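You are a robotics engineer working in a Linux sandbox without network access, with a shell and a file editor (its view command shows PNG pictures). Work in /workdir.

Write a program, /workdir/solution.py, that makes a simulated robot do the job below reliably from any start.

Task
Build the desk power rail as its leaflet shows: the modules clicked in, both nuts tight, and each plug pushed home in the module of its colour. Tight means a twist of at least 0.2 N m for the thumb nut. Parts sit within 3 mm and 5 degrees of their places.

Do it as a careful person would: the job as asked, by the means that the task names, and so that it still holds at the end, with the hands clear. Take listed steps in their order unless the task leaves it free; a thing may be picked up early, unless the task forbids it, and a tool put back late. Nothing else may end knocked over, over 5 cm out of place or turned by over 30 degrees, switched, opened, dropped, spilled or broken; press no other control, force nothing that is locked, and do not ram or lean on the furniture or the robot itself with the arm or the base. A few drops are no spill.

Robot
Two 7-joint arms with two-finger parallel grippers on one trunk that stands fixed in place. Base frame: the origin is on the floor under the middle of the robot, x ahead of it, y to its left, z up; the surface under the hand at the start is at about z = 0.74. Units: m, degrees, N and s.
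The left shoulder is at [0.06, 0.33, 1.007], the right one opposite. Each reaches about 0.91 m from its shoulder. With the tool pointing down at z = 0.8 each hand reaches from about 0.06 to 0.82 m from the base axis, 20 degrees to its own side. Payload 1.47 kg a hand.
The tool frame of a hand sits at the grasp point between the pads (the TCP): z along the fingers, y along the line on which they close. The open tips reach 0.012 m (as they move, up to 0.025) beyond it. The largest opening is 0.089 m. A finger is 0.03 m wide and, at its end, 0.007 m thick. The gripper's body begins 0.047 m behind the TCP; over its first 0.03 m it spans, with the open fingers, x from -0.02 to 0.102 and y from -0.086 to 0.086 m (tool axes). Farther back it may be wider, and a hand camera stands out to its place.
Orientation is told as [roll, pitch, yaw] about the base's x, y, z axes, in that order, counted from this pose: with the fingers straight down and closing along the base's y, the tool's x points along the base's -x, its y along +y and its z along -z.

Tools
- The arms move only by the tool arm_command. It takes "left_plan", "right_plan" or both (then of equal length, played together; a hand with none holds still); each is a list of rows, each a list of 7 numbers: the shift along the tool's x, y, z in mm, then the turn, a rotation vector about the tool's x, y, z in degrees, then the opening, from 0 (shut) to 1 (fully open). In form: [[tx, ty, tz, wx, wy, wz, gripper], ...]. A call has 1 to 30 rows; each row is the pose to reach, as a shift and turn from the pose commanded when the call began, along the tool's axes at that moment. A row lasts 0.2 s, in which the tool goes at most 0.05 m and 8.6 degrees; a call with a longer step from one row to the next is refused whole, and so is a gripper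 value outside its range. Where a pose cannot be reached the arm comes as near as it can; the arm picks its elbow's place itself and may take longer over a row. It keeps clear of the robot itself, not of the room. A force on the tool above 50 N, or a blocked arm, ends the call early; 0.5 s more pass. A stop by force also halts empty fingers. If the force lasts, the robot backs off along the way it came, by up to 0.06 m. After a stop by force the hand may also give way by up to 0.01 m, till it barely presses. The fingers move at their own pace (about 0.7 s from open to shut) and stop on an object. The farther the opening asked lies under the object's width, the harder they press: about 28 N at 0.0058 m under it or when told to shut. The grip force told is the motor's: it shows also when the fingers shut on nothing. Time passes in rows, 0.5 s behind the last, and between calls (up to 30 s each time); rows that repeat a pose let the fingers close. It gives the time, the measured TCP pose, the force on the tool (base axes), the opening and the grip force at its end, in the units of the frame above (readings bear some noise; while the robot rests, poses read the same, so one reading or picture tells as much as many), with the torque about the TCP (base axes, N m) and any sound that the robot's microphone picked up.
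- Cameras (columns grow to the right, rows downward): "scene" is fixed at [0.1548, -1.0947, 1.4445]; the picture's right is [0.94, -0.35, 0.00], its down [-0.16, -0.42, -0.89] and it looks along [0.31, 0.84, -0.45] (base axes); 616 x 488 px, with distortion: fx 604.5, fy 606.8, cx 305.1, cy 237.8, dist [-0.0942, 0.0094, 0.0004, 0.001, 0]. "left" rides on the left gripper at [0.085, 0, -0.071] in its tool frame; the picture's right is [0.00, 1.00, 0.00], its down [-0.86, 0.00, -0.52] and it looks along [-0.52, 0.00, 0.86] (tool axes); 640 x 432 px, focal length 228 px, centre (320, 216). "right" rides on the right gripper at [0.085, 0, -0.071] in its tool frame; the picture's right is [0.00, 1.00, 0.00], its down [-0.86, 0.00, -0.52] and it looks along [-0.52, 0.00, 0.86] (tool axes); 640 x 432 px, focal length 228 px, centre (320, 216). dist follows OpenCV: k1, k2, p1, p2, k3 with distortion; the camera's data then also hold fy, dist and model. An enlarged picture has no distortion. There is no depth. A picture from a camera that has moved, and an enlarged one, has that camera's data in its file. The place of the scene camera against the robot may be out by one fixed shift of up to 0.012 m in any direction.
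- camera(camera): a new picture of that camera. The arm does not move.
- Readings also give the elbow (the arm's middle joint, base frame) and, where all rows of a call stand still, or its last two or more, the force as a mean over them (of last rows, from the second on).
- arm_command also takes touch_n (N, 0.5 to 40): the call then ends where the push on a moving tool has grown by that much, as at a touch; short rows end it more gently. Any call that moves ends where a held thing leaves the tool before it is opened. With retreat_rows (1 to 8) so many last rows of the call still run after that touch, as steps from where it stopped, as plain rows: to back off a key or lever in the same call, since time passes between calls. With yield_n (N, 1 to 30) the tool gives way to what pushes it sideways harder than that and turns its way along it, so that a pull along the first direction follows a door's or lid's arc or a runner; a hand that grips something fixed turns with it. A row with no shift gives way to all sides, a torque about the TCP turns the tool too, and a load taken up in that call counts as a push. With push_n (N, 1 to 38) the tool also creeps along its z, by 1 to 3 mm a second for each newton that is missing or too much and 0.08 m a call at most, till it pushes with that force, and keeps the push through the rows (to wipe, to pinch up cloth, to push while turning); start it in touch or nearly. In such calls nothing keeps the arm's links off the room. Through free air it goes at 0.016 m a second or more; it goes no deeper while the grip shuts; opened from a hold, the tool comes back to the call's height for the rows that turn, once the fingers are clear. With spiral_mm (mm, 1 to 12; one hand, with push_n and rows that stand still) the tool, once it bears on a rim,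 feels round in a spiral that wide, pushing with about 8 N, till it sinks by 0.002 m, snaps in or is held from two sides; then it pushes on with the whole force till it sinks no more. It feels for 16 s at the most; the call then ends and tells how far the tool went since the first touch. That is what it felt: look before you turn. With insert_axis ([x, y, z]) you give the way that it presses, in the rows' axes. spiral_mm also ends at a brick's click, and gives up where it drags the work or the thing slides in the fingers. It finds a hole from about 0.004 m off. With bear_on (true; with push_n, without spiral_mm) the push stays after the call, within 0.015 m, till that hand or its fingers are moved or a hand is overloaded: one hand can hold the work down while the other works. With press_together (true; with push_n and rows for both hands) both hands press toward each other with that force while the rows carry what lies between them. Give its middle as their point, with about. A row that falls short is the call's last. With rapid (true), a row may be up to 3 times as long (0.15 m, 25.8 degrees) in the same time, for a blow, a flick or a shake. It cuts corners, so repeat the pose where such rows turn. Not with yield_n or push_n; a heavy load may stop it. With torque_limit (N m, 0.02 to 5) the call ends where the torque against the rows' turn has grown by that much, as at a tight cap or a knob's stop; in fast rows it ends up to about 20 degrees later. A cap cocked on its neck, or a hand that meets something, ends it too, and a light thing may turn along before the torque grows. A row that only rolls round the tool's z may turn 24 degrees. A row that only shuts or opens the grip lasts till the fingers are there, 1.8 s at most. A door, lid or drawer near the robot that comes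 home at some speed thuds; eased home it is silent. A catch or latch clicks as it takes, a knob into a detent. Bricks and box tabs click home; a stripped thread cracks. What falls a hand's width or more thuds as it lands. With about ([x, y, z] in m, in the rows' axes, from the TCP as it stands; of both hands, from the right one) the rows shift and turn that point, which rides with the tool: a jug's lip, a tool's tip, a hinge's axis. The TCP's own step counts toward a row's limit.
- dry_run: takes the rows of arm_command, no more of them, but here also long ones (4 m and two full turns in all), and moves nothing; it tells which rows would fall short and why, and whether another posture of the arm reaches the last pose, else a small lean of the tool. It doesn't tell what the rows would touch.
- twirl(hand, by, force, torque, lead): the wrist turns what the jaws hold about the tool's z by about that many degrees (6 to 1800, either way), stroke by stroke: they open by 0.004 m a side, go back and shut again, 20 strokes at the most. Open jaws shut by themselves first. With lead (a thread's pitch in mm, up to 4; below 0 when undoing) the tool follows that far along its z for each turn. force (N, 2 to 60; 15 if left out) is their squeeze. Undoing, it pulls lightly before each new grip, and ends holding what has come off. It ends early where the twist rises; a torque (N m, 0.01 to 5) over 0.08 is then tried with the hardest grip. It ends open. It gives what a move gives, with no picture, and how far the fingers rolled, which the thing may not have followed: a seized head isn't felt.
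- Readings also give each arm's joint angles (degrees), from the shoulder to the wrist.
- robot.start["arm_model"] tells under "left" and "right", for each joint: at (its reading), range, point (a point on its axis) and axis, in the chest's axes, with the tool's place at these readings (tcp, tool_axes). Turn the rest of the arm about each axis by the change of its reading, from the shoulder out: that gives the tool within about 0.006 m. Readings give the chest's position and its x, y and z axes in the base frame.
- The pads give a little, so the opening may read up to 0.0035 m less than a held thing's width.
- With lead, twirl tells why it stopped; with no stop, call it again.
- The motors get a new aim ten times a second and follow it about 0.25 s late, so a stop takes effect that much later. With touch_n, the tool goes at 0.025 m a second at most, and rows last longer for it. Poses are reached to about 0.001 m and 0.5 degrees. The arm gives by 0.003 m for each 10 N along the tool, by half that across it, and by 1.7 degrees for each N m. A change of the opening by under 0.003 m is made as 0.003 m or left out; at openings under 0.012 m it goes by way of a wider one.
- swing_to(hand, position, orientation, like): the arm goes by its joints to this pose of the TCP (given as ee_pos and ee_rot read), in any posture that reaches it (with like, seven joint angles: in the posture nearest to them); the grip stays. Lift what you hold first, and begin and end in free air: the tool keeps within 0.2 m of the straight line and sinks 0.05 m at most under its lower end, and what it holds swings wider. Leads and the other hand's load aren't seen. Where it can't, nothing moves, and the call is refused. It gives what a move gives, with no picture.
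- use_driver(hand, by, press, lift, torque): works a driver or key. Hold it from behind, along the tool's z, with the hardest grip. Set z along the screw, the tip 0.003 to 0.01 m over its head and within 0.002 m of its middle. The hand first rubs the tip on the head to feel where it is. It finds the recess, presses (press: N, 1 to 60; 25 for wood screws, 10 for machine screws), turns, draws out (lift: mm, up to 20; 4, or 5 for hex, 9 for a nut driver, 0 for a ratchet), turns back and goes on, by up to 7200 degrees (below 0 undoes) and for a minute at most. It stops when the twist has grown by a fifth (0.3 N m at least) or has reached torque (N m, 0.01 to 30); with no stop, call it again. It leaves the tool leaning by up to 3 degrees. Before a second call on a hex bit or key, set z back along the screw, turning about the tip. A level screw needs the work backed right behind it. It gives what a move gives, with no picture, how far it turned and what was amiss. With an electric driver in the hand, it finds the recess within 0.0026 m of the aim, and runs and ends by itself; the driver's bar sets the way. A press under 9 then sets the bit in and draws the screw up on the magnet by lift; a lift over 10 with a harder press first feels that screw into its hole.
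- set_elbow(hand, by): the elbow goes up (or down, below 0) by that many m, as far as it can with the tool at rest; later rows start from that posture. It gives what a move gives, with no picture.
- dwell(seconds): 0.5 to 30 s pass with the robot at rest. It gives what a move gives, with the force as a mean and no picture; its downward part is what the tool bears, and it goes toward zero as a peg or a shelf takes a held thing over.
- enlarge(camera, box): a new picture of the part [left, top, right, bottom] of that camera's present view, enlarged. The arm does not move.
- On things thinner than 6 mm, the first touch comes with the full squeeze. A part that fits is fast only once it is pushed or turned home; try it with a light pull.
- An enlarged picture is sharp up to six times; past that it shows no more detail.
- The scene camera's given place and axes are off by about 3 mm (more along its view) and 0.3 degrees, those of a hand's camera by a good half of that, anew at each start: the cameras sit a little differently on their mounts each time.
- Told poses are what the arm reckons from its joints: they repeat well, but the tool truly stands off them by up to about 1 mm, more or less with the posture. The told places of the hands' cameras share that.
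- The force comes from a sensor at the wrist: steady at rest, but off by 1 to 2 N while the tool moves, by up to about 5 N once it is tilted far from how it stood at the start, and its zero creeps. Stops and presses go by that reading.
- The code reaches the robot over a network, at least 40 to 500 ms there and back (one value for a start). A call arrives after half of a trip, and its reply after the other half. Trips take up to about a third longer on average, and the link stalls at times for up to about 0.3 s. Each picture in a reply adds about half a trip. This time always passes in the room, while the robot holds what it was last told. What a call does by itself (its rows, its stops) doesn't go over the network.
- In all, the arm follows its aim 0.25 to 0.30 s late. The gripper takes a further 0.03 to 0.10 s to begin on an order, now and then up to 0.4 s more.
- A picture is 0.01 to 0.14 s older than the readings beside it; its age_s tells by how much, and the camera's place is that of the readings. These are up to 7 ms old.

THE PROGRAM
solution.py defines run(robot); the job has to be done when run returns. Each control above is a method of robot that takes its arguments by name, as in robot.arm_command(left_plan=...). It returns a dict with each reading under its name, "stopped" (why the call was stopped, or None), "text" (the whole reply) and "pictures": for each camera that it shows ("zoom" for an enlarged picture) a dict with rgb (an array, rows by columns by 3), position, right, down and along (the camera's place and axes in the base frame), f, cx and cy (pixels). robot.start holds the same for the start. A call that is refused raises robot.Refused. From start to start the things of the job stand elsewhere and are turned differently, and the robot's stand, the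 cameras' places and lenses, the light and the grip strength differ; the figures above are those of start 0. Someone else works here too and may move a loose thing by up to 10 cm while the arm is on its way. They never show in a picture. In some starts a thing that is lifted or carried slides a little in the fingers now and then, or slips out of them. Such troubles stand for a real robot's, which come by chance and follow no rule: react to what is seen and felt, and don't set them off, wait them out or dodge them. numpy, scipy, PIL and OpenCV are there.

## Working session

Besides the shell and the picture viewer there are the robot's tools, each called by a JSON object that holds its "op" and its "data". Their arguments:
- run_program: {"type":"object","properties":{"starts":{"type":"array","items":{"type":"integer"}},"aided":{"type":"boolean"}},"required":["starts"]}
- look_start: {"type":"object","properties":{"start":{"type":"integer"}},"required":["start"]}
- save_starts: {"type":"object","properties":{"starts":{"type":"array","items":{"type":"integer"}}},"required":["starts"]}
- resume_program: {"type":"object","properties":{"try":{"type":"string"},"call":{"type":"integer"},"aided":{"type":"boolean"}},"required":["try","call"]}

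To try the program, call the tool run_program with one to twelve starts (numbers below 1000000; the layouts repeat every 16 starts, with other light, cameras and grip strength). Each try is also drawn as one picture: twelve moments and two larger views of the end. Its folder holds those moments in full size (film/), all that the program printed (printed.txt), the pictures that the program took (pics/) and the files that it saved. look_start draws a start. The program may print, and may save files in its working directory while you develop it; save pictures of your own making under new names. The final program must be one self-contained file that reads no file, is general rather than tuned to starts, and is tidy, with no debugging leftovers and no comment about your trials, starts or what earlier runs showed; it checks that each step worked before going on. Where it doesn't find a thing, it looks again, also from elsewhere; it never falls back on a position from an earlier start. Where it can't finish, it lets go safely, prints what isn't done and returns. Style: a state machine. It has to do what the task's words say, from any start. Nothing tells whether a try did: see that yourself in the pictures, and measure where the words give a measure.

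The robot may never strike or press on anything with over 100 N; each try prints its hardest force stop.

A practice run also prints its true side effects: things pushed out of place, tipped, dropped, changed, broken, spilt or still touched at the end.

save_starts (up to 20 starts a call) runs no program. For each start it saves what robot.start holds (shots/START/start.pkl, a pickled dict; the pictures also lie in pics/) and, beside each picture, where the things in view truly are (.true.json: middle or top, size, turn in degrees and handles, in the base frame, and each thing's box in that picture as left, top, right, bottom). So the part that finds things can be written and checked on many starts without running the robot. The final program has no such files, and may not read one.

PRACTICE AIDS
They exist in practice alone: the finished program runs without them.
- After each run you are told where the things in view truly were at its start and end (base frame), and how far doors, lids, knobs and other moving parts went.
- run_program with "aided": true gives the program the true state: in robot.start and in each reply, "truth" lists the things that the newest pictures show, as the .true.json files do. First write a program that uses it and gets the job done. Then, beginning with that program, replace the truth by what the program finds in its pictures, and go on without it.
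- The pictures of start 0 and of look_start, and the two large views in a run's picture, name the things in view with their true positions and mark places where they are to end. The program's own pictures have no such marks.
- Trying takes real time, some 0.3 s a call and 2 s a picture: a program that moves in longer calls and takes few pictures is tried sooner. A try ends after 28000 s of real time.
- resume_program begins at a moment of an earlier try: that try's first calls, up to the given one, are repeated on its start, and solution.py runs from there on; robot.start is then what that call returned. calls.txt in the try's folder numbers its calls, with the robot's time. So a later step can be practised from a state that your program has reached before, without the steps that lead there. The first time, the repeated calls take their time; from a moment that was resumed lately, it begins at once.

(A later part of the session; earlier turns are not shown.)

```bash
cd /workdir && cat src/d_shape.py src/e_fit.py; cat dev/build.py dev/wrap.py dev/lib.py
```

```text
# ------------------------------------------------------------------ shapes

def box(x, y, z):
    """Limits in mm; a single number is a width about the middle."""
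    return np.array([(-v / 2, v / 2) if np.isscalar(v) else v for v in (x, y, z)], float).T * MM


def stroke(a, b, spacing):
    """Points along a segment, with their tangents."""
    a, b = np.asarray(a, float), np.asarray(b, float)
    n = max(2, round(np.linalg.norm(b - a) / spacing))
    return np.hstack([a + np.outer((np.arange(n) + 0.5) / n, b - a), np.tile(unit(b - a), (n, 1))])


def ring(x, y, z, diameter, n=16):
    """Points of a level circle (mm), with their tangents."""
    t = (np.arange(n) + 0.5) * 2 * np.pi / n
    out = np.column_stack([np.cos(t), np.sin(t), 0 * t])
    return np.hstack([(np.array([x, y, z]) + out * diameter / 2) * MM, np.cross(Z, out)])


def frame(x, y, z, spacing=2 * MM):
    """Points of a level rectangle (mm), with their tangents."""
    (x0, y0, _), (x1, y1, _) = box(x, y, 0)
    corners = [(x0, y0, z * MM), (x1, y0, z * MM), (x1, y1, z * MM), (x0, y1, z * MM)]
    return np.vstack([stroke(corners[i - 1], corners[i], spacing) for i in range(4)])


def box_edges(limits, spacing):
    parts = []
    for axis in range(3):
        others = [i for i in range(3) if i != axis]
        for sides in itertools.product((0, 1), repeat=2):
            ends = limits.copy()
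            ends[:, others] = limits[sides, others]
            parts.append(stroke(*ends, spacing))
    return np.vstack(parts)


def lengthwise(half, y, z, spacing=4 * MM):
    """The two lines along x at plus and minus y (mm)."""
    return np.vstack([stroke(np.array([-half, s * y, z]) * MM, np.array([half, s * y, z]) * MM, spacing) for s in (-1, 1)])


def crosswise(places, half, z, spacing=2.5 * MM):
    """Lines along y at these x (mm)."""
    return np.vstack([stroke(np.array([x, -half, z]) * MM, np.array([x, half, z]) * MM, spacing) for x in places])


def corners(limits):
    return np.array(list(itertools.product(*np.transpose(limits))))


class Shape:
    """Boxes and upright cylinders, with the edges by which they are recognised.

    `marks` are further edges on level faces; a `bare` shape has no others on its boxes. With `rounding`
    the first box has round edges, of which only the silhouette shows.
    """

    def __init__(self, boxes=(), drums=(), marks=(), bare=False, rounding=0.0, spacing=2.5 * MM):
        self.boxes = np.reshape(boxes, (-1, 2, 3))
        self.drums = np.reshape(drums, (-1, 2, 3))
        self.solids = np.concatenate([self.boxes, self.drums])
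        self.bounds = np.array([self.solids[:, 0].min(axis=0), self.solids[:, 1].max(axis=0)])
        self.middle = self.bounds.mean(axis=0)
        self.radius = np.linalg.norm(self.bounds[1] - self.middle)
        self.rounding, self.spacing, self.sketches = rounding, spacing, {}
        rims = [ring(*d.mean(axis=0)[:2] / MM, z / MM, (d[1, 0] - d[0, 0]) / MM, 24) for d in self.drums for z in d[:, 2]]
        self.hull = np.vstack([corners(b) for b in self.boxes] + [r[:, :3] for r in rims])
        self.marks, lines = np.vstack([np.zeros((0, 6)), *marks]), [np.zeros((0, 6))]
        if rounding:
            self.core = box_edges(self.boxes[0] + [[rounding], [-rounding]], spacing / 2)
            self.solids[0] += [[0.3 * rounding], [-0.3 * rounding]]
        if not bare:
            lines += [box_edges(b, spacing) for b in self.boxes[bool(rounding):]] + rims
        self.lines = np.vstack(lines)

    def hides(self, eye, points, grow=-0.05 * MM):
        """Which points a solid hides from the eye (all in the shape's frame)."""
        way = (eye - points)[:, None] + 1e-12
        low, high = self.solids[:, 0] - grow, self.solids[:, 1] + grow
        a, b = (low - points[:, None]) / way, (high - points[:, None]) / way
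        enter, leave = np.minimum(a, b).max(axis=2), np.maximum(a, b).min(axis=2)
        for i in range(len(self.boxes), len(self.solids)):
            off, flat = points[:, :2] - self.solids[i].mean(axis=0)[:2], way[:, 0, :2]
            nearest = -(off * flat).sum(axis=1) / (flat ** 2).sum(axis=1)
            room = ((high[i, 0] - low[i, 0]) / 2) ** 2 - ((off + nearest[:, None] * flat) ** 2).sum(axis=1)
            half = np.sqrt(np.maximum(room, 0) / (flat ** 2).sum(axis=1))
            enter[:, i], leave[:, i] = np.maximum(enter[:, i], nearest - half), np.minimum(leave[:, i], nearest + half)
        return (np.maximum(enter, 0) < np.minimum(leave, 1)).any(axis=1)

    def edges(self, eye):
        """The edge points that are seen from the eye, with their tangents."""
        lines = [self.lines, self.marks[np.abs(unit(eye - self.marks[:, :3])[:, 2]) > 0.2]]
        for low, high in self.drums:
            middle, r = (low + high) / 2, (high[0] - low[0]) / 2
            toward = (eye - middle) * [1, 1, 0] + [1e-9, 0, 0]
            cos = r / max(np.linalg.norm(toward), r)
            for side in (-1, 1):
                at = middle + r * (cos * unit(toward) + side * np.sqrt(1 - cos ** 2) * np.cross(Z, unit(toward)))
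                lines.append(stroke([*at[:2], low[2]], [*at[:2], high[2]], self.spacing))
        lines = np.vstack(lines)
        lines = lines[~self.hides(eye, lines[:, :3])]
        if self.rounding:
            points, tangents = self.core[:, :3], self.core[:, 3:]
            outward = np.sign(points - self.boxes[0].mean(axis=0)) * (1 - np.abs(tangents))
            normals = unit(np.cross(tangents, eye - points) + 1e-12)
            normals *= np.sign((normals * outward).sum(axis=1, keepdims=True))
            silhouette = np.hstack([points + normals * self.rounding, tangents])
            lines = np.vstack([lines, silhouette[(normals * outward > -1e-6).all(axis=1)]])
        return lines

    def sketch(self, eye):
        """A thinned set of the edges, kept for each rough direction of view."""
        key = tuple(np.round(6 * unit(eye - self.middle)))
        if key not in self.sketches:
            self.sketches[key] = self.edges(self.middle + (0.22 + 2 * self.radius) * unit(key))[::2]
        return self.sketches[key]

    def lowest(self, T):
        return apply(T, self.hull)[:, 2].min()

    def resting(self, R, place, level):
        """The pose with this rotation whose middle is over the place and foot at the level."""
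        return pose([*(place[:2] - (R @ self.middle)[:2]), level - (self.hull @ R[2]).min()], R)


class Assembly:
    """(Shape, pose) pairs that are fixed to one another, fitted as one by their edges round a point."""

    def __init__(self, members, middle, reach):
        self.members, self.middle, self.reach = members, middle, reach

    def edges(self, eye):
        found = []
        for k, (shape, T) in enumerate(self.members):
            lines = shape.edges(apply(inverse(T), eye))
            lines = np.hstack([apply(T, lines[:, :3]), lines[:, 3:] @ T[:3, :3].T])
            lines = lines[np.linalg.norm(lines[:, :3] - self.middle, axis=1) < self.reach]
            for other, S in self.members[:k] + self.members[k + 1:]:
                back = inverse(S)
                lines = lines[~other.hides(apply(back, eye), apply(back, lines[:, :3]), -0.3 * MM)]
            found.append(lines)
        return np.vstack(found)


# ---------------------------------------------------- fitting shapes to edges

class EdgeField:
    """Measures how far the nearest edge of a picture lies from expected edge points."""

    def __init__(self, picture):
        self.picture, self.levels = picture, {}

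    def level(self, k):
        """The picture at 1 / 2**k of its size, and the slope that its grain alone gives."""
        if k not in self.levels:
            image = cv2.pyrDown(self.level(k - 1)[0]) if k else \
                cv2.GaussianBlur(self.picture.rgb.astype(np.float32), (0, 0), 0.8)
            slope = np.linalg.norm(image[::3, 2:] - image[::3, :-2], axis=2) / 2
            self.levels[k] = image, float(np.percentile(slope, 35))
        return self.levels[k]

    def search(self, pixels, normals, reach):
        """Offsets along the normals (pixels) and the strengths (0 to 1) of the edges there."""
        k = int(np.clip(np.log2(max(reach, 1) / 3.5), 0, 3))
        image, grain = self.level(k)
        n = int(np.clip(np.ceil(reach / 2 ** k), 2, 9)) + 2
        steps = np.arange(-n, n + 1)
        grid = (pixels[:, None, None] / 2 ** k + steps[:, None] * normals[:, None, None]
                + np.array([-2.0, 0, 2])[:, None, None] * (normals[:, ::-1] * [1, -1])[:, None, None])
        grid = grid.reshape(len(pixels), -1, 2).astype(np.float32)
        values = cv2.remap(image, grid, None, cv2.INTER_LINEAR, borderMode=cv2.BORDER_REPLICATE)
        values = values.reshape(len(pixels), 3, -1, 3)
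        across = values.mean(axis=1)
        slope = np.linalg.norm(across[:, 2:] - across[:, :-2], axis=2) / 2
        along = np.linalg.norm(values[:, 2, 2:-2] - values[:, 0, 2:-2], axis=2) / 4
        before, peak, after = slope[:, :-2], slope[:, 1:-1], slope[:, 2:]
        offsets = (steps[2:-2] + np.clip(0.5 * (after - before) / (2 * peak - before - after + 1e-6), -0.5, 0.5)) * 2 ** k
        clear = np.maximum(peak - 1.5 * along - grain, 0) * ((peak >= before) & (peak >= after))
        strength = clear / (clear + 1.0 + grain)
        best = np.argmax(strength * np.exp(-(offsets / reach) ** 2 * 1.5), axis=1)
        rows = np.arange(len(pixels))
        return offsets[rows, best], strength[rows, best]


def no_screens(picture):
    return ()


def unscreened(picture, points, screens):
    """Which points lie in the picture and behind none of its (shape, pose, margin) screens."""
    pixels = picture.project(points)
    keep = ((pixels > 4) & (pixels < picture.size - 5)).all(axis=1)
    for screen, S, margin in screens(picture):
        back = inverse(S)
        keep[keep] = ~screen.hides(apply(back, picture.eye), apply(back, points[keep]), margin)
    return keep


def visible_edges(shape, T, picture, screens):
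    lines = shape.edges(apply(inverse(T), picture.eye))
    return lines[unscreened(picture, apply(T, lines[:, :3]), screens)]


def measure(lines, T, picture, reach):
    """For each edge point: its miss (m), the edge's strength and the way that a shift acts."""
    points, tangents = apply(T, lines[:, :3]), lines[:, 3:] @ T[:3, :3].T
    pixels = picture.project(points)
    run = picture.project(points + tangents * MM) - pixels
    normals = unit(run[:, ::-1] * [1, -1] + 1e-9)
    scale = ((points - picture.eye) @ picture.camera[:3, 2]) / picture.f
    offsets, strength = picture.field.search(pixels, normals, reach / np.median(scale))
    slant = ((pixels - picture.centre) * normals).sum(axis=1, keepdims=True) / picture.f
    ways = np.hstack([normals, -slant]) @ picture.camera[:3, :3].T
    length = np.minimum(np.linalg.norm(run, axis=1) * scale / MM, 1)
    return offsets * scale, strength, ways, length


WIDE, NEAR, FINE = (4, 4, 3, 2, 1.4, 1, 0.7), (2.5, 1.8, 1.2, 0.8, 0.6, 0.6), (1.0, 0.7, 0.6, 0.6)


def fit(shape, T, pictures, reaches=NEAR, leeway=None, screens=no_screens, axes=np.eye(3)):
    """Move the shape from pose T onto the pictures' edges.

    `reaches` are the search widths of the rounds (mm). `leeway` (mm and degrees, along
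    `axes`) ties the result to T. Gives the pose and the share of edges that were found.
    """
    start, pivot = T, shape.middle
    leeway = np.array([20] * 3 + [40] * 3 if leeway is None else leeway) * np.repeat([MM, np.pi / 180], 3)
    tie = np.kron(np.eye(2), axes.T) / leeway[:, None]
    pixel = min(np.linalg.norm(apply(T, pivot) - p.eye) / p.f for p in pictures)
    for i, reach in enumerate(np.maximum(np.array(reaches) * MM, 1.3 * min(pixel, MM))):
        if i % 3 == 0 or i == len(reaches) - 1:
            seen = [(p, visible_edges(shape, T, p, screens)) for p in pictures]
            seen = [(p, lines) for p, lines in seen if len(lines)]
        if not seen:
            return T, 0.0
        miss, strength, ways, length = map(np.concatenate, zip(*(measure(l, T, p, reach) for p, l in seen)))
        levers = (np.vstack([l[:, :3] for _, l in seen]) - pivot) @ T[:3, :3].T
        J = np.hstack([ways, np.cross(levers, ways)])
        drift = np.concatenate([apply(start, pivot) - apply(T, pivot), np.radians(rotvec(start[:3, :3] @ T[:3, :3].T))])
        step = np.zeros(6)
        for width in reach * np.array([1.0, 0.5, 0.35]):
            weight = length * strength / (1 + ((miss - J @ step) / width) ** 2) ** 2 / (1.5 * reach) ** 2
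            step = np.linalg.solve((J.T * weight) @ J + tie.T @ tie, (J.T * weight) @ miss + tie.T @ tie @ drift)
        R = Rotation.from_rotvec(step[3:]).as_matrix() @ T[:3, :3]
        T = pose(apply(T, pivot) + step[:3] - R @ pivot, R)
    found = strength * np.exp(-((miss - J @ step) / (0.6 * reach)) ** 2)
    return T, float(found @ length / length.sum())
import glob,sys,pickle,base64
src=''.join(open(f).read() for f in sorted(glob.glob('/workdir/src/[a-j]_*.py')))
if 'final' not in sys.argv:
    w=open('/workdir/dev/wrap.py').read()
    for a in sys.argv[1:]:
        if a.endswith('.pkl'):
            s=pickle.load(open(a,'rb')); n=int(a.split('start')[1].split('/')[0])%16
            st=pickle.load(open(f'/workdir/shots/{n}/start.pkl','rb')); st={k:v for k,v in st.items() if k not in('pictures','truth')}
            w=w.replace('RESUME = None','RESUME = %r'%base64.b64encode(pickle.dumps((s,st))).decode()); print('resume at call',s['calls'],s['state'])
        elif a.endswith('.py'): w+=open(a).read()
    src+=w
open('/workdir/solution.py','w').write(src)
compile(src,'solution.py','exec')


# ---- development logging
import pickle, time, traceback, os
_LOG = open('log.txt', 'w')
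_S = dict(calls=0, job=None, truth={}, t0=time.time())
np.set_printoptions(precision=1, suppress=True, linewidth=250)
def say(*a): print(*a, file=_LOG, flush=True)
def _notes(reply):
    return [l[:150] for l in reply['text'].split('\n') if l and not l.startswith(('left_', 'right_', 'time', 'chest')) and 'joints allow' not in l]
def _p(T): return '%s r%s' % (T[:3, 3] / MM, rotvec(T[:3, :3]))
_call = Link.__call__
def _logged(self, name, **k):
    _S['calls'] += 1
    r = _call(self, name, **k)
    job = _S['job']
    for t in r.get('truth', []): _S['truth'].setdefault(t['name'], {}); _S['last'] = r['truth']
    if name in ('camera', 'enlarge'): return r
    side = k.get('hand') or ('left' if 'left_plan' in k else 'right')
    g = lambda n: r[f'{side}_{n}']
    opts = {a: (np.round(b, 2).tolist() if not isinstance(b, str) else b) for a, b in k.items() if not a.endswith('_plan') and a not in ('hand', 'like', 'position', 'orientation', 'insert_axis')}
    n = [x.replace('; the commanded pose', '|').split('|')[0] for x in _notes(r)]
    say('    #%d t%.0f %s %s%s %s' % (_S['calls'], r['time'], side[0], name[:3], len(k.get(side + '_plan', [])), opts or ''), np.array(g('ee_pos')) / MM, g('ee_rot'), 'F', g('contact_force'), 'gap %.1f' % (g('finger_gap') / MM), 'J', np.round(g('joint angles')).astype(int).tolist(), n or '')
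    return r
Link.__call__ = _logged
_wrap = Arm.wrap
def _keep(self, shot):
    p = _wrap(self, shot); p.name = 'p%04d' % _S['calls']
    pickle.dump(dict(f=p.f, cx=p.centre[0], cy=p.centre[1], camera=p.camera, tool=p.tool, gap=p.gap, balance=self.balance, extra=_S.pop('last', None),
                     png=cv2.imencode('.png', p.rgb[:, :, ::-1])[1].tobytes()), open(p.name + '.pkl', 'wb'))
    say('    #%d picture' % _S['calls'])
    return p
Arm.wrap = _keep
def _snapshot(job, state):
    b = job.bench; ix = lambda p: None if p is None else b.parts.index(p)
    return dict(state=state.name, rail=b.rail, parts=[{k: v for k, v in vars(p).items() if k not in ('shape', 'looks')} for p in b.parts],
                arms=[{k: (v if k != 'told_mounts' else v[-20:]) for k, v in vars(a).items() if k not in ('link', 'chain')} for a in job.arms], arm=job.arms.index(job.arm), part=ix(job.part),
                move=None if job.move is None else (ix(job.move.part), job.arms.index(job.move.arm), *job.move[2:]), whim=job.planner.whim,
                job={k: v for k, v in vars(job).items() if k not in ('link', 'bench', 'arms', 'planner', 'arm', 'part', 'move')}, calls=_S['calls'])
def _restore(job, s):
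    b = job.bench; b.rail = s['rail']
    for p, d in zip(b.parts, s['parts']): vars(p).update(d)
    for a, d in zip(job.arms, s['arms']): vars(a).update(d)
    job.arm = job.arms[s['arm']]; job.part = None if s['part'] is None else b.parts[s['part']]
    job.move = None if s['move'] is None else Move(b.parts[s['move'][0]], job.arms[s['move'][1]], *s['move'][2:])
    job.planner.whim = s['whim']; vars(job).update(s['job']); _S['calls'] = s['calls']
    return State[s['state']]
def _state(state):
    f = getattr(Job, state.name.lower())
    def g(self):
        say('%s %s  call %d t%.0f real %.0f' % (state.name, self.part.name if self.part else '', _S['calls'], self.link.readings['time'], time.time() - _S['t0']))
        pickle.dump(_snapshot(self, state), open('s%04d_%s.pkl' % (_S['calls'], state.name), 'wb'))
        try: r = f(self)
        except Setback as e:
            say('  !!SETBACK', state.name, self.part.name if self.part else '', e); raise
        if state is State.PLAN and self.move:
            m = self.move; say('  move', m.part.name, m.arm.side, 'final' if m.final else 'transfer', 'w%.0f' % (m.width / MM), 'lean %.0f>%.0f' % (tilts(m.part.pose @ m.hold), tilts(m.goal @ m.hold)), 'goal', _p(m.goal))
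        if state is State.LOCATE: say('  located', self.part.middle / MM, 'tilt %.0f' % angle(self.part.pose[:3, 2], Z), 'head %.0f' % heading(self.part.pose), self.part.sure_of_way)
        if state is State.FIND_RAIL: say('  rail', _p(self.bench.rail))
        if state is State.SURVEY: say('  survey', [(p.name[:10], None if p.pose is None else np.round(p.middle / MM).astype(int).tolist()) for p in self.bench.parts if not p.placed])
        return r
    setattr(Job, state.name.lower(), g)
for _s in State:
    if _s is not State.DONE: _state(_s)
def _trace(owner, name, fmt):
    f = getattr(owner, name) if owner else globals()[name]
    def g(*a, **k):
        r = f(*a, **k); say('  ' + name, fmt(r, *a, **k)); return r
    setattr(owner, name, g) if owner else globals().__setitem__(name, g)
_trace(None, 'held_pose', lambda r, part, hold, pic: '%.2f shift(tool) %s' % (r[0], _p(inverse(pic.tool) @ r[1] @ hold)))
_trace(None, 'find_rail', lambda r, pic: '%.2f %s' % (r[0], _p(r[1])))
_trace(Bench, 'sight_rail', lambda r, b, place, *a, **k: '%.2f off %s r%s' % (r[0], (apply(r[1] @ inverse(b.rail), place) - place) / MM, rotvec((inverse(b.rail) @ r[1])[:3, :3])))
_trace(Bench, 'offset_from_seat', lambda r, *a: 'None' if r is None else _p(r))
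_trace(Bench, 'examine', lambda r, b, part, *a, **k: '%s %.2f %s tilt %.0f' % (part.name, r[0], apply(r[1], part.shape.middle) / MM, angle(r[1][:3, 2], Z)))
_trace(Job, 'height_over_seat', lambda r, j: '%.1f' % r)
_trace(Arm, 'calibrate', lambda r, a: '%s %s' % (r, _p(inverse(NOMINAL_MOUNT) @ a.mount)))
_fit = fit
def fit(*a, **k):
    r = _fit(*a, **k)
    import sys
    who = sys._getframe(1).f_code.co_name
    if who in ('pick', 'locate', 'find_rail'): say('  fit', who, '%.2f' % r[1], 'moved', (apply(r[0], a[0].middle) - apply(a[1], a[0].middle)) / MM, '%.1f deg' % apart(r[0], a[1])[1])
    return r
RESUME = None
def run(robot):
    job = _S['job'] = Job(robot) if RESUME is None else None
    try:
        if RESUME is None: job.run()
        else:
            import base64
            s, first_readings = pickle.loads(base64.b64decode(RESUME))
            robot.start.update({k: v for k, v in first_readings.items() if k not in robot.start})
            job = _S['job'] = Job(robot); job.run(_restore(job, s))
    except Exception:
        say(traceback.format_exc()); raise
    say('END', job.trouble, [p.name for p in job.bench.parts if not p.placed])
import pickle,time,glob,sys,os
for f in sorted(glob.glob('/workdir/src/[a-i]_*.py')): exec(compile(open(f).read(),f,'exec'))
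np.set_printoptions(precision=4,suppress=True,linewidth=200)
def load(fn):
    d=pickle.load(open(fn if fn.endswith('.pkl') else fn+'.pkl','rb'))
    if 'png' in d: d['rgb']=cv2.imdecode(np.frombuffer(d['png'],np.uint8),1)[:,:,::-1].copy()
    if 'camera' not in d:
        d['camera']=pose(d['position'],Rotation.from_matrix(np.array([d['right'],d['down'],d['along']]).T).as_matrix()); d['tool']=d['camera']@inverse(NOMINAL_MOUNT); d['gap']=FULL_GAP
    p=Picture(d,d['camera'],d['tool'],d['gap']); p.extra=d.get('extra'); p.name=fn
    return p
def sheet(out,ims,cols=3,scale=1.0,gain=1.0,labels=None):
    o=[]
    for i,im in enumerate(ims):
        im=np.clip(im[:,:,::-1]*gain,0,255).astype('uint8')
        if scale!=1: im=cv2.resize(im,None,fx=scale,fy=scale,interpolation=cv2.INTER_AREA if scale<1 else cv2.INTER_CUBIC)
        im=np.ascontiguousarray(im)
        if labels: cv2.putText(im,str(labels[i]),(4,14),0,0.45,(0,255,255),1)
        o.append(im)
    H=max(i.shape[0] for i in o);W=max(i.shape[1] for i in o)
    o=[cv2.copyMakeBorder(i,0,H-i.shape[0],0,W-i.shape[1],0) for i in o]
    while len(o)%cols: o.append(np.zeros_like(o[0]))
    cv2.imwrite('/workdir/view/'+out+'.png',np.vstack([np.hstack(o[i:i+cols]) for i in range(0,len(o),cols)]))
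def overlay(pic,items,up=1,gain=1.0,screens=no_screens):
    im=np.clip(pic.rgb*gain,0,255).astype('uint8')
    if up!=1: im=cv2.resize(im,None,fx=up,fy=up,interpolation=cv2.INTER_CUBIC)
    for shape,T in items:
        l=visible_edges(shape,T,pic,screens)
        if not len(l): continue
        m,s,w,ln=measure(l,T,pic,0.6*MM)
        for uv,mm,ss in zip(pic.project(apply(T,l[:,:3])),m,s):
            ok=ss*np.exp(-(mm/0.36/MM)**2)
            cv2.circle(im,tuple(np.round(((uv+0.5)*up-0.5)*16).astype(int)),20,(0,255,255) if ok>0.3 else (255,0,255),-1,cv2.LINE_AA,4)
    return im
def all_lines(shape,eye):
    h=shape.hides; shape.hides=lambda e,p,g=0: np.zeros(len(p),bool)
    l=shape.edges(eye); shape.hides=h
    return l
def bundle(make,par,free,inst,reaches=(1.2,0.8,0.6,0.5,0.5,0.4,0.4),screens=no_screens,verbose=True,psig=3.0):
    """inst: list of dict(pics,T,leeway,prior)"""
    par=dict(par); par0=dict(par)
    for reach in np.array(reaches)*MM:
        sh=make(**par); pert=[make(**{**par,k:par[k]+1e-4}) for k in free]
        H=np.eye(len(free))/psig**2; g=np.array([par0[k]-par[k] for k in free])/psig**2; back=[]; sc=[]
        for I in inst:
            T=I['T']; Js=[];Ms=[];Ws=[];F=[]
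            for p in I['pics']:
                eye=apply(inverse(T),p.eye); L=all_lines(sh,eye)
                P=apply(T,L[:,:3]); uv=p.project(P)
                keep=~sh.hides(eye,L[:,:3])&((uv>4)&(uv<p.size-5)).all(1)
                for s,S,m in screens(p): keep&=~s.hides(apply(inverse(S),p.eye),apply(inverse(S),P),m)
                if keep.sum()<3: continue
                miss,st,ways,ln=measure(L[keep],T,p,reach)
                D=[]
                for q in pert:
                    L2=all_lines(q,eye)
                    D.append((((L2[keep,:3]-L[keep,:3])@T[:3,:3].T)*ways).sum(1)/1e-4 if len(L2)==len(L) else np.zeros(keep.sum()))
                lev=(L[keep,:3]-sh.middle)@T[:3,:3].T
                Js.append(np.column_stack([ways,np.cross(lev,ways)]+D)); Ms.append(miss); Ws.append(ln*st/(1+(miss/(0.5*reach))**2)**2/(1.5*reach)**2)
                F.append((st*np.exp(-(miss/0.36/MM)**2)@ln/ln.sum()))
            J=np.vstack(Js);M=np.concatenate(Ms);W=np.concatenate(Ws); I['score']=np.mean(F)
            A=(J.T*W)@J; b=(J.T*W)@M
            lw=np.array(I.get('leeway',[20]*3+[40]*3))*np.repeat([MM,np.pi/180],3); S=I.get('prior',T)
            drift=np.concatenate([apply(S,sh.middle)-apply(T,sh.middle),np.radians(rotvec(S[:3,:3]@T[:3,:3].T))])
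            A[:6,:6]+=np.diag(1/lw**2); b[:6]+=drift/lw**2
            Ai=np.linalg.inv(A[:6,:6]); H+=A[6:,6:]-A[6:,:6]@Ai@A[:6,6:]; g+=b[6:]-A[6:,:6]@Ai@b[:6]; back.append((Ai,A[:6,6:],b[:6]))
        d=np.linalg.solve(H,g)
        for k,x in zip(free,d): par[k]+=x
        for I,(Ai,B,b) in zip(inst,back):
            step=Ai@(b-B@d); T=I['T']; R=Rotation.from_rotvec(step[3:]).as_matrix()@T[:3,:3]
            I['T']=pose(apply(T,sh.middle)+step[:3]-R@sh.middle,R)
    if verbose: print({k:(round(float(par[k]),2),round(float(s),2)) for k,s in zip(free,np.sqrt(np.diag(np.linalg.inv(H))))},'score %.2f'%np.mean([I['score'] for I in inst]))
    return par
RUNS=sorted(glob.glob('/workdir/runs/00[67]_*/'))
def finger_marks(px=15,pz=11,bx=16.3,bt=6.4,cz=10.6,py=0,g=44.4):
    m=[]
    for s in (-1,1):
        P=lambda x,y,z: np.array([x,s*(g+y),z])*MM
        m+=[stroke(P(bx,bt,-2),P(bx,bt,8),0.5*MM),stroke(P(15.3,2.8,cz),P(15.3,5.4,cz),0.15*MM),
            stroke(P(-11,py,pz),P(11,py,pz),1.0*MM),stroke(P(-px,py,-8),P(-px,py,7),0.8*MM)]
    return Shape([box(1,1,(-60,-59))],marks=m,bare=True)
_mounts={}
def mount_of(d,h):
    if (d,h) not in _mounts:
        pics=[load(d+f'fing_{h}_{k}') for k in 'ab']
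        for p in pics: p.camera=NOMINAL_MOUNT
        T,s=max((fit(finger_marks(),pose(NOMINAL_MOUNT[:3,2]*k*MM),pics,WIDE+FINE,leeway=[5,5,5,.15,.15,.15]) for k in (-3,0,3)),key=lambda x:x[1])
        _mounts[d,h]=(inverse(T)@NOMINAL_MOUNT,T,s,pics)
    return _mounts[d,h]
def cload(f):
    p=load(f); h='left' if 'left' in os.path.basename(f) else 'right'
    p.camera=p.tool@mount_of(os.path.dirname(f)+'/',h)[0]; p.hand=h
    return p
def truth_of(d):
    return pickle.load(open(d+'truth.pkl','rb'))
def rail_truth(d):
    c=[t for t in truth_of(d) if t['name']=='red charger'][0]['centre']
    return pose([c[0]-0.18,c[1]-0.3,0.758],turn(Z,-90))
def ortho(p,T,xr,yr,z,res=0.25,grid=10):
    xs=np.arange(xr[0],xr[1],res); ys=np.arange(yr[1],yr[0],-res)
    G=np.stack(list(np.meshgrid(xs,ys))+[np.full((len(ys),len(xs)),z)],-1)*MM
    im=cv2.remap(p.rgb,p.project(apply(T,G)).astype(np.float32),None,cv2.INTER_CUBIC)
    if grid:
        for x in range(int(np.ceil(xr[0]/grid))*grid,int(xr[1]),grid):
            u=int(round((x-xr[0])/res)); cv2.line(im,(u,0),(u,8),(0,255,255)); cv2.putText(im,str(x),(u-10,20),0,0.35,(0,255,255))
        for y in range(int(np.ceil(yr[0]/grid))*grid,int(yr[1]),grid):
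            v=int(round((yr[1]-y)/res)); cv2.line(im,(0,v),(8,v),(0,255,255)); cv2.putText(im,str(y),(10,v+4),0,0.35,(0,255,255))
    return im
def tri(obs):
    A=np.zeros((3,3));b=np.zeros(3)
    for p,uv in obs:
        r=unit(p.rays(np.array(uv,float))); P=np.eye(3)-np.outer(r,r); A+=P; b+=P@p.eye
    x=np.linalg.solve(A,b)
    return x,[np.round(p.project(x)-uv,1) for p,uv in obs]
def board_points():
    g=lambda xr,yr: [[x,y,0] for x in np.arange(*xr,8) for y in np.arange(*yr,8)]
    return np.array(g((-380,380),(-70,-42))+g((-380,380),(42,64))+g((-100,380),(130,235))+g((-380,-215),(-42,140))+g((215,380),(-42,140)))*MM
_bal={}
def bload(f):
    p=cload(f); d=os.path.dirname(f)+'/'
    if (d,p.hand) not in _bal:
        c=np.vstack([sample(cload(g),apply(rail_truth(d),board_points())) for g in glob.glob(d+f'survey_{p.hand}*')])
        _bal[d,p.hand]=np.median(tones(c,0)[1],0)-BOARD_TINT
    p.balance=_bal[d,p.hand]
    return p
def part_named(n):
    return [p for p in leaflet_parts() if p.name.endswith(n)][0]
def levels_at(T,place):
    l=apply(inverse(T),place)[:2]; out=np.max(np.maximum(BOARD.bounds[0,:2]-l,l-BOARD.bounds[1,:2]))
    return [0.758+z*MM for z,ok in ((TABLE,out>-0.035),(0,out<0.02)) if ok]
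_load=load
def load(fn):
    p=_load(fn); d=pickle.load(open(fn if fn.endswith('.pkl') else fn+'.pkl','rb'))
    if 'balance' in d: p.balance=np.array(d['balance'])
    return p
def snap(f):
    s=pickle.load(open(f,'rb')); b=Bench(); b.rail=s['rail']
    for p,d in zip(b.parts,s['parts']): vars(p).update(d)
    return s,b
def pics_after(d,call,upto):
    return [f for f in sorted(glob.glob(d+'p*.pkl')) if call<int(f[-8:-4])<=upto]
def states(d):
    out=[]
    for l in open(d+'log.txt'):
        import re
        m=re.match(r'([A-Z_]+) (.*?)\s+call (\d+)',l)
        if m: out.append((m[1],m[2],int(m[3])))
    return [(a,b,c,(out[i+1][2] if i+1<len(out) else 99999)) for i,(a,b,c) in enumerate(out)]
def true_near(p,part,place):
    key=part.name.replace('first ','').replace('second ','')
    c=[t for t in p.extra or [] if key in t['name']]
    return min(c,key=lambda t:np.linalg.norm(t['centre']-place)) if c else None
def true_rail(p,b):
    """rail origin from the truth of seated modules and plugs in the holder"""
    est=[]
    for q in b.parts:
        if q.kind=='module' and q.placed: off=q.seat[:3,3]
        elif q.kind=='plug' and not q.placed: off=np.array([q.stand,HOLDER_Y,0])*MM
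        else: continue
        off=turn(Z,-90)@off; t=true_near(p,q,b.rail[:3,3]+off)
        if t is not None and np.linalg.norm((t['centre']-off-b.rail[:3,3])[:2])<0.006 and t['tilt']<4: est.append((t['centre']-off)[:2])
    return pose([*np.mean(est,0),0.758],turn(Z,-90)) if est else None
```

```bash
cd /workdir && cat dev/ins.py; python3 dev/ins.py 014 module | cut -c1-220 | head -90
```

```text
import sys,glob,re
for d in sorted(glob.glob('/workdir/runs/%s*/'%sys.argv[1])):
    print(d); cur=None; zs=None
    for l in open(d+'log.txt'):
        m=re.match(r'([A-Z_]+) (.*?)\s+call (\d+)',l)
        if m:
            if cur: print('  ',cur[:330])
            cur=f'{m[2][:12]:12}@{m[3]} ' if m[1]=='INSERT' and (len(sys.argv)<3 or any(a in m[2] for a in sys.argv[2:])) else None; h0=None; p0=None
            continue
        mm=re.match(r'\s+#(\d+) t\d+ \w (\w+) (\{.*?\})? ?\[\s*([-\d.]+)\s+([-\d.]+)\s+([-\d.]+)\s*\]',l)
        if not cur:
            if mm: zs=float(mm[6])
            continue
        if 'height_over_seat' in l and h0 is None: h0=float(l.split()[-1]); continue
        m=re.match(r'\s+#(\d+) t\d+ \w (\w+) (\{.*?\})? ?\[\s*([-\d.]+)\s+([-\d.]+)\s+([-\d.]+)\s*\].*F \[(.*?)\] gap ([\d.]+)',l)
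        if m:
            p=[float(m[i]) for i in (4,5,6)]
            if p0 is None: p0=None
            o=m[3] or ''
            k='S' if 'spiral' in o else 'P'+re.search(r"push_n': ([\d.]+)",o)[1] if 'push_n' in o else 'T' if 'touch' in o else None
            if k and zs is not None: cur+=f"{k}:{p[2]-zs+h0:.1f}{'*' if 'snap' in l else ''} "
        if False: pass
    
/workdir/runs/014_start35/
   switch modul@54 T:5.8 P8:4.7 P15:4.4 P22:0.6* P2:0.6 
   first white @82 T:5.7 P8:4.7 P15:4.0 P22:-0.1* P2:-0.0 
   second white@175 T:0.6* P8:0.6 P15:0.6 P22:0.5 P2:0.5 
   red socket m@202 T:9.1 P8:7.6 P15:2.2 P22:1.1* P2:1.1 
   blank module@252 T:4.9 P8:1.4 P15:1.4 P22:1.4 P2:1.4 
   blank module@263 T:5.3 P8:4.0 P15:3.8 P22:0.5* P2:0.5 
   usb module  @309 T:0.4* P8:0.3 P15:0.3 P22:0.2 P2:0.2 
   phone module@357 T:6.0 P8:4.9 P15:4.4 P22:-0.2* P2:-0.2 
   network modu@384 T:8.4 P8:7.0 P15:4.6 P22:3.3 P28:2.6 P33:-1.8* P2:-1.8 
   audio module@413 T:5.3 P8:4.0 P15:3.5 P22:-0.9* P2:-0.8 
   video module@457 T:9.0 P8:7.5 P15:4.6 P22:3.0 P28:2.8 P33:-1.3* P2:-1.1 
/workdir/runs/014_start36/
   switch modul@53 T:5.7 P8:0.6* P15:0.6 P22:0.4 P2:0.4 
   first white @80 T:0.7 P8:0.7* P15:0.6 P22:0.6 P2:0.6 
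   second white@112 T:27.5 P8:12.0 T:7.8 P8:5.5 P15:4.4 P22:-0.0* P2:-0.0 
   red socket m@141 T:5.5 P8:1.1 P15:0.9* P22:0.8 P2:0.8 
   blank module@196 T:1.9 P8:1.8 P15:1.7 P22:0.0* P2:0.0 
   usb module  @275 T:0.7 P8:0.6 P15:0.6 P22:0.5 P2:0.2* 
   phone module@329 T:27.1 P8:11.8 T:4.7 P8:3.7 P15:2.2 P22:-0.6* P2:-0.6 
   network modu@377 T:8.1 P8:7.6 P15:4.8 P22:3.0 P28:-0.5* P2:-0.5 
   audio module@433 T:0.7* P8:0.7 P15:0.7 P22:0.6 P2:0.6 
   video module@485 T:25.7 P8:12.9 T:9.0 P8:7.8 P15:5.4 P22:3.7 P28:3.4 P33:-2.0* P2:-1.9 
/workdir/runs/014_start38/
   switch modul@54 T:5.7 P8:4.5 P15:-0.5* P22:-0.6 P2:-0.6 
   first white @105 T:5.2 P8:4.7 P15:0.4* P22:0.1 P2:0.1 
   second white@137 T:8.3 P8:7.6 P15:0.0* P22:-0.1 P2:-0.1 
   red socket m@165 T:6.0 P8:4.9 P15:4.6 P22:0.3* P2:0.3 
   blank module@211 T:5.7 P8:4.6 P15:4.0 P22:-0.1* P2:-0.0 
   usb module  @259 T:4.8 P8:4.8 P15:-0.2* P22:-0.3 P2:-0.3 
   phone module@305 T:5.3 P8:5.3 P15:4.4 P22:0.3* P2:0.4 
   network modu@360 T:6.0 P8:5.9 P15:5.3 P22:3.7 P28:-0.4* P2:-0.3 
   audio module@411 T:6.7 P8:5.2 P15:5.0 P22:4.1 P28:-0.9* P2:-0.9 
   video module@468 T:8.9 P8:8.0 P15:5.1 P22:3.5 P28:-0.8* P2:-0.8 
/workdir/runs/014_start39/
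   switch modul@56 T:6.5 P8:5.2 P15:5.0 P22:0.5* P2:0.6 
   first white @83 T:7.8 P8:5.2 P15:4.5 P22:0.4* P2:0.4 
   second white@110 T:5.2 P8:4.2 P15:1.8 P22:0.0* P2:0.1 
   red socket m@139 T:8.0 P8:7.0 P15:4.5 P22:0.4* P2:0.5 
   blank module@217 T:8.9 P8:6.9 P15:0.6* P22:0.6 P2:0.6 
   usb module  @248 T:25.3 P8:9.3 T:8.2 P8:7.6 P15:5.0 P22:4.1 P28:-0.3* P2:-0.2 
   phone module@330 T:6.2 P8:3.4 P15:3.4 P22:-0.7* P2:-0.7 
   network modu@398 T:8.2 P8:7.2 P15:3.7 P22:-1.2* P2:-1.1 
   audio module@443 T:-0.1* P8:-0.1 P15:-0.2 P22:-0.3 P2:-0.3 
   video module@470 T:25.7 P8:8.7 T:7.4 P8:6.9 P15:4.8 P22:3.0 P28:-0.9* P2:-0.8 
/workdir/runs/014_start40/
   switch modul@54 T:6.8 P8:4.9 P15:4.7 P22:0.2* P2:0.3 
   first white @81 T:5.1 P8:4.0 P15:3.9 P22:-0.1* P2:-0.2 
   second white@108 T:9.9 P8:7.2 P15:4.6 P22:0.1* P2:0.1 
   red socket m@136 T:5.5 P8:1.2* P15:0.9 P22:0.8 P2:0.7 
   blank module@190 T:6.4 P8:4.9 P15:3.8 P22:-0.5* P2:-0.6 
   usb module  @237 T:5.0 P8:4.3 P15:3.5 P22:-0.6* P2:-0.6 
   phone module@288 T:5.4 P8:4.4 P15:3.8 P22:0.0* P2:0.1 
   network modu@334 T:8.6 P8:7.7 P15:4.9 P22:3.6 P28:-1.4* P2:-1.7 
   audio module@387 T:4.0 P8:3.9 P15:3.9 P22:-0.6* P2:-0.6 
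   video module@446 T:8.9 P8:7.1 P15:4.8 P22:3.3 P28:1.7 P2:1.6 
/workdir/runs/014_start41/
   switch modul@54 T:9.4 P8:8.0 P15:2.4 P22:0.2* P2:0.3 
   first white @81 T:2.5 P8:2.4 P15:0.3* P22:0.2 P2:0.3 
   second white@121 T:5.0 P8:1.9 P15:1.6 P22:0.6 P2:0.7 
   second white@132 T:7.7 P8:5.6 P15:3.9 P22:0.4* P2:0.4 
   red socket m@159 T:1.9 P8:1.0 P15:0.9 P22:-0.2* P2:-0.2 
   blank module@211 T:8.9 P8:8.1 P15:5.1 P22:3.9 P28:-2.3* P2:-2.2 
   usb module  @274 T:5.1 P8:-0.1* P15:-0.1 P22:-0.2 P2:-0.2 
   phone module@327 T:1.9 P8:1.8 P15:1.8 P22:1.8 P2:1.8 
   phone module@338 T:5.7 P8:5.4 P15:2.8 P22:1.2* P2:1.2 
   network modu@388 T:8.4 P8:7.2 P15:0.7 P22:0.6* P2:0.6 
   audio module@415 T:0.1* P8:0.1 P15:0.1 P22:-0.0 P2:0.1 
   video module@460 T:7.9 P8:7.0 P15:4.7 P22:2.9 P28:-1.0* P2:-0.9 
/workdir/runs/014_start42/
   switch modul@56 T:6.0 P8:4.6 P15:3.5 P22:-0.7* P2:-0.7 
   first white @83 T:4.9 P8:4.2 P15:0.7* P22:0.4 P2:0.4 
   second white@111 T:3.7 P8:0.8 P15:0.7 P22:-0.1* P2:0.0 
   red socket m@139 T:7.8 P8:4.7 P15:-0.2* P22:-0.3 P2:-0.3 
   blank module@184 T:5.3 P8:0.1* P15:-0.0 P22:-0.1 P2:-0.1 
   usb module  @336 T:5.3 P8:0.1* P15:0.1 P22:-0.1 P2:-0.1 
   phone module@399 T:8.0 P8:5.4 P15:0.1* P22:-0.0 P2:0.1 
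   network modu@450 T:8.7 P8:7.7 P15:4.9 P22:3.4 P28:1.8 P2:1.5 
   audio module@513 T:4.0 P8:4.0 P15:0.8* P22:0.5 P2:0.5 
/workdir/runs/014_start43/
   switch modul@54 T:6.6 P8:5.3 P15:5.1 P22:0.9* P2:0.9 
   first white @103 T:5.8 P8:0.9* P15:0.8 P22:0.7 P2:0.7 
   second white@130 T:8.3 P8:7.7 P15:3.8 P22:0.3* P2:0.3 
   red socket m@157 T:6.2 P8:1.4 P15:1.3 P22:0.7 P2:0.9 
   red socket m@168 T:6.4 P8:5.2 P15:4.3 P22:0.1* P2:0.1 
   blank module@248 T:5.8 P8:0.3* P15:0.2 P22:0.2 P2:0.2 
   usb module  @304 T:6.4 P8:1.2* P15:1.1 P22:1.0 P2:1.1 
   phone module@350 T:0.4* P8:0.4 P15:0.3 P22:0.3 P2:0.3 
   network modu@419 T:5.5 P8:0.1* P15:0.1 P22:0.1 P2:0.1 
   audio module@489 T:6.2 P8:1.9 P15:1.7 P22:1.7 P2:1.9 
```

```bash
cd /workdir && python3 dev/ins.py 014 stick | cut -c1-260; python3 dev/ins.py 014 tester | cut -c1-260; python3 dev/ins.py 014 charger | cut -c1-260
```

```text
/workdir/runs/014_start35/
   usb stick   @740 T:9.5 P8:9.5 S:3.8 T:3.8 P8:3.7 P15:0.6* P22:-0.6 P2:-0.5 
   video stick @804 T:7.1 P8:6.6 P15:5.4 P22:4.2 P28:-0.7* P2:-0.7 
/workdir/runs/014_start36/
   usb stick   @728 T:6.0 P8:6.0 P15:4.8 P22:0.5* P2:0.5 
   video stick @790 T:7.7 P8:7.7 P15:6.7 P22:4.9 P28:0.2* P2:0.2 
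/workdir/runs/014_start38/
   usb stick   @711 T:9.1 P8:8.6 S:5.5 T:5.6 P8:5.5 P15:5.5 P22:4.5 P28:1.4 P33:-6.7* P2:-6.8 
   video stick @782 T:8.5 P8:8.5 P15:8.4 P22:8.2 P28:3.5 P33:-2.2* P2:-2.2 
/workdir/runs/014_start39/
/workdir/runs/014_start40/
/workdir/runs/014_start41/
   usb stick   @731 T:8.4 P8:8.0 P15:5.6 P22:3.8 P28:-1.0* P2:-1.0 
   video stick @790 T:8.7 P8:8.8 S:5.6 T:6.2 P8:6.2 P15:5.9 P22:4.8 P28:4.0 P33:-2.8* P2:-2.8 
/workdir/runs/014_start42/
/workdir/runs/014_start43/
   usb stick   @795 T:6.4 P8:6.3 P15:6.2 P22:6.0 P28:5.7 P33:-6.0 P2:-5.7 
/workdir/runs/014_start44/
/workdir/runs/014_start45/
   usb stick   @748 T:6.5 P8:6.3 P15:2.6 P22:1.2* P2:1.3 
   video stick @813 T:8.9 P8:8.8 S:5.4 T:6.1 P8:6.1 P15:6.0 P22:4.8 P28:0.1* P2:0.2 
/workdir/runs/014_start46/
/workdir/runs/014_start47/
   usb stick   @714 T:8.4 P8:4.5 P15:2.8 P22:-1.3* P2:-1.3 
   video stick @771 T:7.2 P8:7.2 P15:7.0 P22:6.9 P28:6.7 P33:6.3 P38:1.9 P38:-2.4 P2:-2.5 
/workdir/runs/014_start35/
   network test@771 T:12.8 P8:12.8 S:4.7 T:4.9 P8:4.9 P15:1.7 P22:0.1* P2:0.1 
/workdir/runs/014_start36/
   network test@758 T:12.2 P8:7.2 T:6.3 P8:6.3 P15:3.3 P22:0.3* P2:0.3 
/workdir/runs/014_start38/
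   network test@748 T:13.0 P8:13.1 S:5.5 T:5.8 P8:5.7 P15:3.1 P22:0.8* P2:0.8 
/workdir/runs/014_start39/
/workdir/runs/014_start40/
/workdir/runs/014_start41/
   network test@761 T:6.8 P8:5.6 P15:2.8 P22:0.5* P2:0.5 
/workdir/runs/014_start42/
/workdir/runs/014_start43/
/workdir/runs/014_start44/
/workdir/runs/014_start45/
   network test@779 T:11.8 P8:12.4 S:5.4 T:5.4 P8:5.1 P15:2.2 P22:0.0* P2:0.0 
/workdir/runs/014_start46/
/workdir/runs/014_start47/
   network test@741 T:6.0 P8:5.7 P15:2.7 P22:0.8* P2:0.8 
/workdir/runs/014_start35/
   red charger @712 T:10.3 P8:10.2 P15:5.1 P22:3.8 P28:-0.4* P2:-0.4 
/workdir/runs/014_start36/
   red charger @699 T:9.7 P8:6.8 P15:5.3 P22:0.7* P2:0.7 
/workdir/runs/014_start38/
   red charger @680 T:11.5 P8:11.3 P15:6.2 P22:5.1 P28:3.4 P33:-3.2* P2:-4.1 
/workdir/runs/014_start39/
/workdir/runs/014_start40/
/workdir/runs/014_start41/
   red charger @664 T:17.2 P8:17.2 S:11.6 T:12.1 P8:11.8 P15:7.1 P22:5.6 P28:2.3 P33:-5.4 P2:-6.0 
/workdir/runs/014_start42/
/workdir/runs/014_start43/
   red charger @767 T:9.4 P8:6.8 P15:5.2 P22:0.8* P2:0.8 
/workdir/runs/014_start44/
/workdir/runs/014_start45/
   red charger @717 T:12.2 P8:11.6 P15:6.7 P22:5.0 P28:0.6* P2:0.6 
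/workdir/runs/014_start46/
/workdir/runs/014_start47/
   red charger @687 T:11.5 P8:9.5 P15:4.4 P22:-0.2* P2:-0.2 
```

```bash
cd /workdir && grep -h "spiral" runs/014*/log.txt | sed 's/J \[[^]]*\]//' | cut -c1-420 | head -50
```

```text
    #627 t1250 l arm5 {'push_n': 10, 'spiral_mm': 2.5} [529.7 246.5 824.1] [0.4, 0.9, -150.3] F [1.5, 0.1, 0.6] gap 25.9  ['the left tool went since the first touch: [-0.0032, -0.0007, -0.0073]', 'stopped in row 5 (left hand): it sank and bears again, or is held from two sides']
    #743 t1805 l arm5 {'push_n': 10, 'spiral_mm': 2.5} [531.4   6.9 827.6] [-0.1, -2.3, 90.0] F [0.5, 0.8, 1.9] gap 17.8  ['the left tool went since the first touch: [0.0007, 0.001, -0.0058]', 'stopped in row 5 (left hand): it sank and bears again, or is held from two sides']
    #774 t1873 l arm5 {'push_n': 10, 'spiral_mm': 2.5} [529.8 -37.6 828.5] [0.9, 1.3, 179.7] F [0.7, 0.1, 0.6] gap 14.0  ['the left tool went since the first touch: [-0.0019, 0.0018, -0.008]', 'stopped in row 5 (left hand): it sank and bears again, or is held from two sides']
    #519 t1032 r arm5 {'push_n': 10, 'spiral_mm': 2.5} [528.1 149.  800.8] [-0.9, 5.5, 89.7] F [-0.8, -1.8, 1.9] gap 44.9  ['the right tool went since the first touch: [-0.0018, 0.001, -0.0196]', 'stopped in row 5 (right hand): it sank and bears again, or is held from two sides']
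    #550 t1090 r arm5 {'push_n': 10, 'spiral_mm': 2.5} [ 529.6 -215.1  800. ] [0.2, 0.2, -89.8] F [-0.4, -1.7, 0.9] gap 44.9  ['the right tool went since the first touch: [-0.0009, 0.0018, -0.0198]', 'stopped in row 5 (right hand): it sank and bears again, or is held from two sides']
    #584 t1173 r arm5 {'push_n': 10, 'spiral_mm': 2.5} [529.2 -35.8 803.5] [0.5, -2.2, -90.4] F [-4.3, -4.6, 10.8] gap 52.0  ['the right tool went since the first touch: [-0.0004, -0.0002, -0.0032]']
    #714 t1955 l arm5 {'push_n': 10, 'spiral_mm': 2.5} [ 530.1 -141.8  828.7] [2.0, -2.8, -90.4] F [-0.6, 1.2, 0.9] gap 18.0  ['the left tool went since the first touch: [-0.0014, 0.0024, -0.0033]', 'stopped in row 5 (left hand): it sank and bears again, or is held from two sides']
    #751 t2042 l arm5 {'push_n': 10, 'spiral_mm': 2.5} [ 531.1 -186.6  828. ] [0.9, -6.9, -90.3] F [-0.7, 0.3, 1.0] gap 16.1  ['the left tool went since the first touch: [-0.001, 0.0013, -0.0074]', 'stopped in row 5 (left hand): it sank and bears again, or is held from two sides']
    #508 t994 l arm5 {'push_n': 10, 'spiral_mm': 2.5} [531.2 295.6 798.6] [-0.2, 0.2, -89.9] F [0.0, -0.2, 0.4] gap 44.9  ['the left tool went since the first touch: [-0.0005, 0.0017, -0.02]', 'stopped in row 5 (left hand): it sank and bears again, or is held from two sides']
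    #538 t1045 r arm5 {'push_n': 10, 'spiral_mm': 2.5} [529.8 -65.6 800.3] [1.6, 0.0, -89.7] F [0.0, -0.3, -0.7] gap 44.9  ['the right tool went since the first touch: [-0.0022, 0.0006, -0.0195]', 'stopped in row 5 (right hand): it sank and bears again, or is held from two sides']
    #523 t1089 r arm5 {'push_n': 10, 'spiral_mm': 2.5} [ 531.6 -216.5  798.4] [0.3, -0.5, -90.6] F [0.4, -0.4, 0.7] gap 44.8  ['the right tool went since the first touch: [-0.0006, 0.0012, -0.0199]', 'stopped in row 5 (right hand): it sank and bears again, or is held from two sides']
    #667 t1770 l arm5 {'push_n': 10, 'spiral_mm': 2.5} [532.2 -32.4 835.5] [-0.6, 3.0, 90.0] F [0.5, 0.5, 0.5] gap 36.1  ['the left tool went since the first touch: [0.0003, 0.0034, -0.0056]', 'stopped in row 5 (left hand): it sank and bears again, or is held from two sides']
    #793 t2064 l arm5 {'push_n': 10, 'spiral_mm': 2.5} [ 529.5 -176.8  831.2] [-3.2, 9.1, 89.9] F [-0.5, 1.7, -0.1] gap 26.0  ['the left tool went since the first touch: [-0.0032, 0.0027, -0.0032]', 'stopped in row 5 (left hand): it sank and bears again, or is held from two sides']
    #616 t1219 r arm5 {'push_n': 10, 'spiral_mm': 2.5} [ 530.8 -115.3  798.9] [0.0, -0.7, -89.7] F [-0.9, -0.6, 0.2] gap 44.7  ['the right tool went since the first touch: [-0.0001, 0.0004, -0.0201]', 'stopped in row 5 (right hand): it sank and bears again, or is held from two sides']
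    #721 t1588 r arm5 {'push_n': 10, 'spiral_mm': 2.5} [ 531.  -117.2  824.7] [1.1, 0.2, -30.2] F [0.9, 0.0, 0.0] gap 24.9  ['the right tool went since the first touch: [-0.0028, 0.0012, -0.0069]', 'stopped in row 5 (right hand): it sank and bears again, or is held from two sides']
    #538 t1172 r arm5 {'push_n': 10, 'spiral_mm': 2.5} [530.3 147.3 800.9] [-1.1, 2.4, 90.3] F [-0.5, -0.6, 0.7] gap 44.7  ['the right tool went since the first touch: [-0.0006, -0.0013, -0.019]', 'stopped in row 5 (right hand): it sank and bears again, or is held from two sides']
    #636 t1403 r arm5 {'push_n': 10, 'spiral_mm': 2.5} [528.9 142.6 824.7] [-0.7, -6.0, 90.4] F [0.2, 0.8, 0.8] gap 26.1  ['the right tool went since the first touch: [-0.0016, -0.0035, -0.007]', 'stopped in row 5 (right hand): it sank and bears again, or is held from two sides']
    #782 t2064 l arm5 {'push_n': 10, 'spiral_mm': 2.5} [ 530.1 -139.   829.1] [0.7, 0.5, 179.8] F [-0.4, -0.2, 1.4] gap 14.1  ['the left tool went since the first touch: [-0.0016, 0.0009, -0.0071]', 'stopped in row 5 (left hand): it sank and bears again, or is held from two sides']
    #816 t2155 l arm5 {'push_n': 10, 'spiral_mm': 2.5} [ 529.2 -179.3  831.3] [2.7, -7.8, -89.5] F [-1.1, -0.2, 0.9] gap 26.1  ['the left tool went since the first touch: [-0.0026, 0.003, -0.0032]', 'stopped in row 5 (left hand): it sank and bears again, or is held from two sides']
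    #571 t1338 l arm5 {'push_n': 10, 'spiral_mm': 2.5} [530.2 246.7 827.1] [0.6, 0.8, -149.9] F [0.5, -0.8, 1.1] gap 24.8  ['the left tool went since the first touch: [-0.0004, 0.0024, -0.0071]', 'stopped in row 5 (left hand): it sank and bears again, or is held from two sides']
    #645 t1669 r arm5 {'push_n': 10, 'spiral_mm': 2.5} [ 531.6 -116.9  825.2] [0.8, -0.1, -30.0] F [0.8, 0.3, 0.8] gap 24.8  ['the right tool went since the first touch: [-0.0014, -0.0004, -0.0002]', 'stopped in row 5 (right hand): it sank and bears again, or is held from two sides']
```

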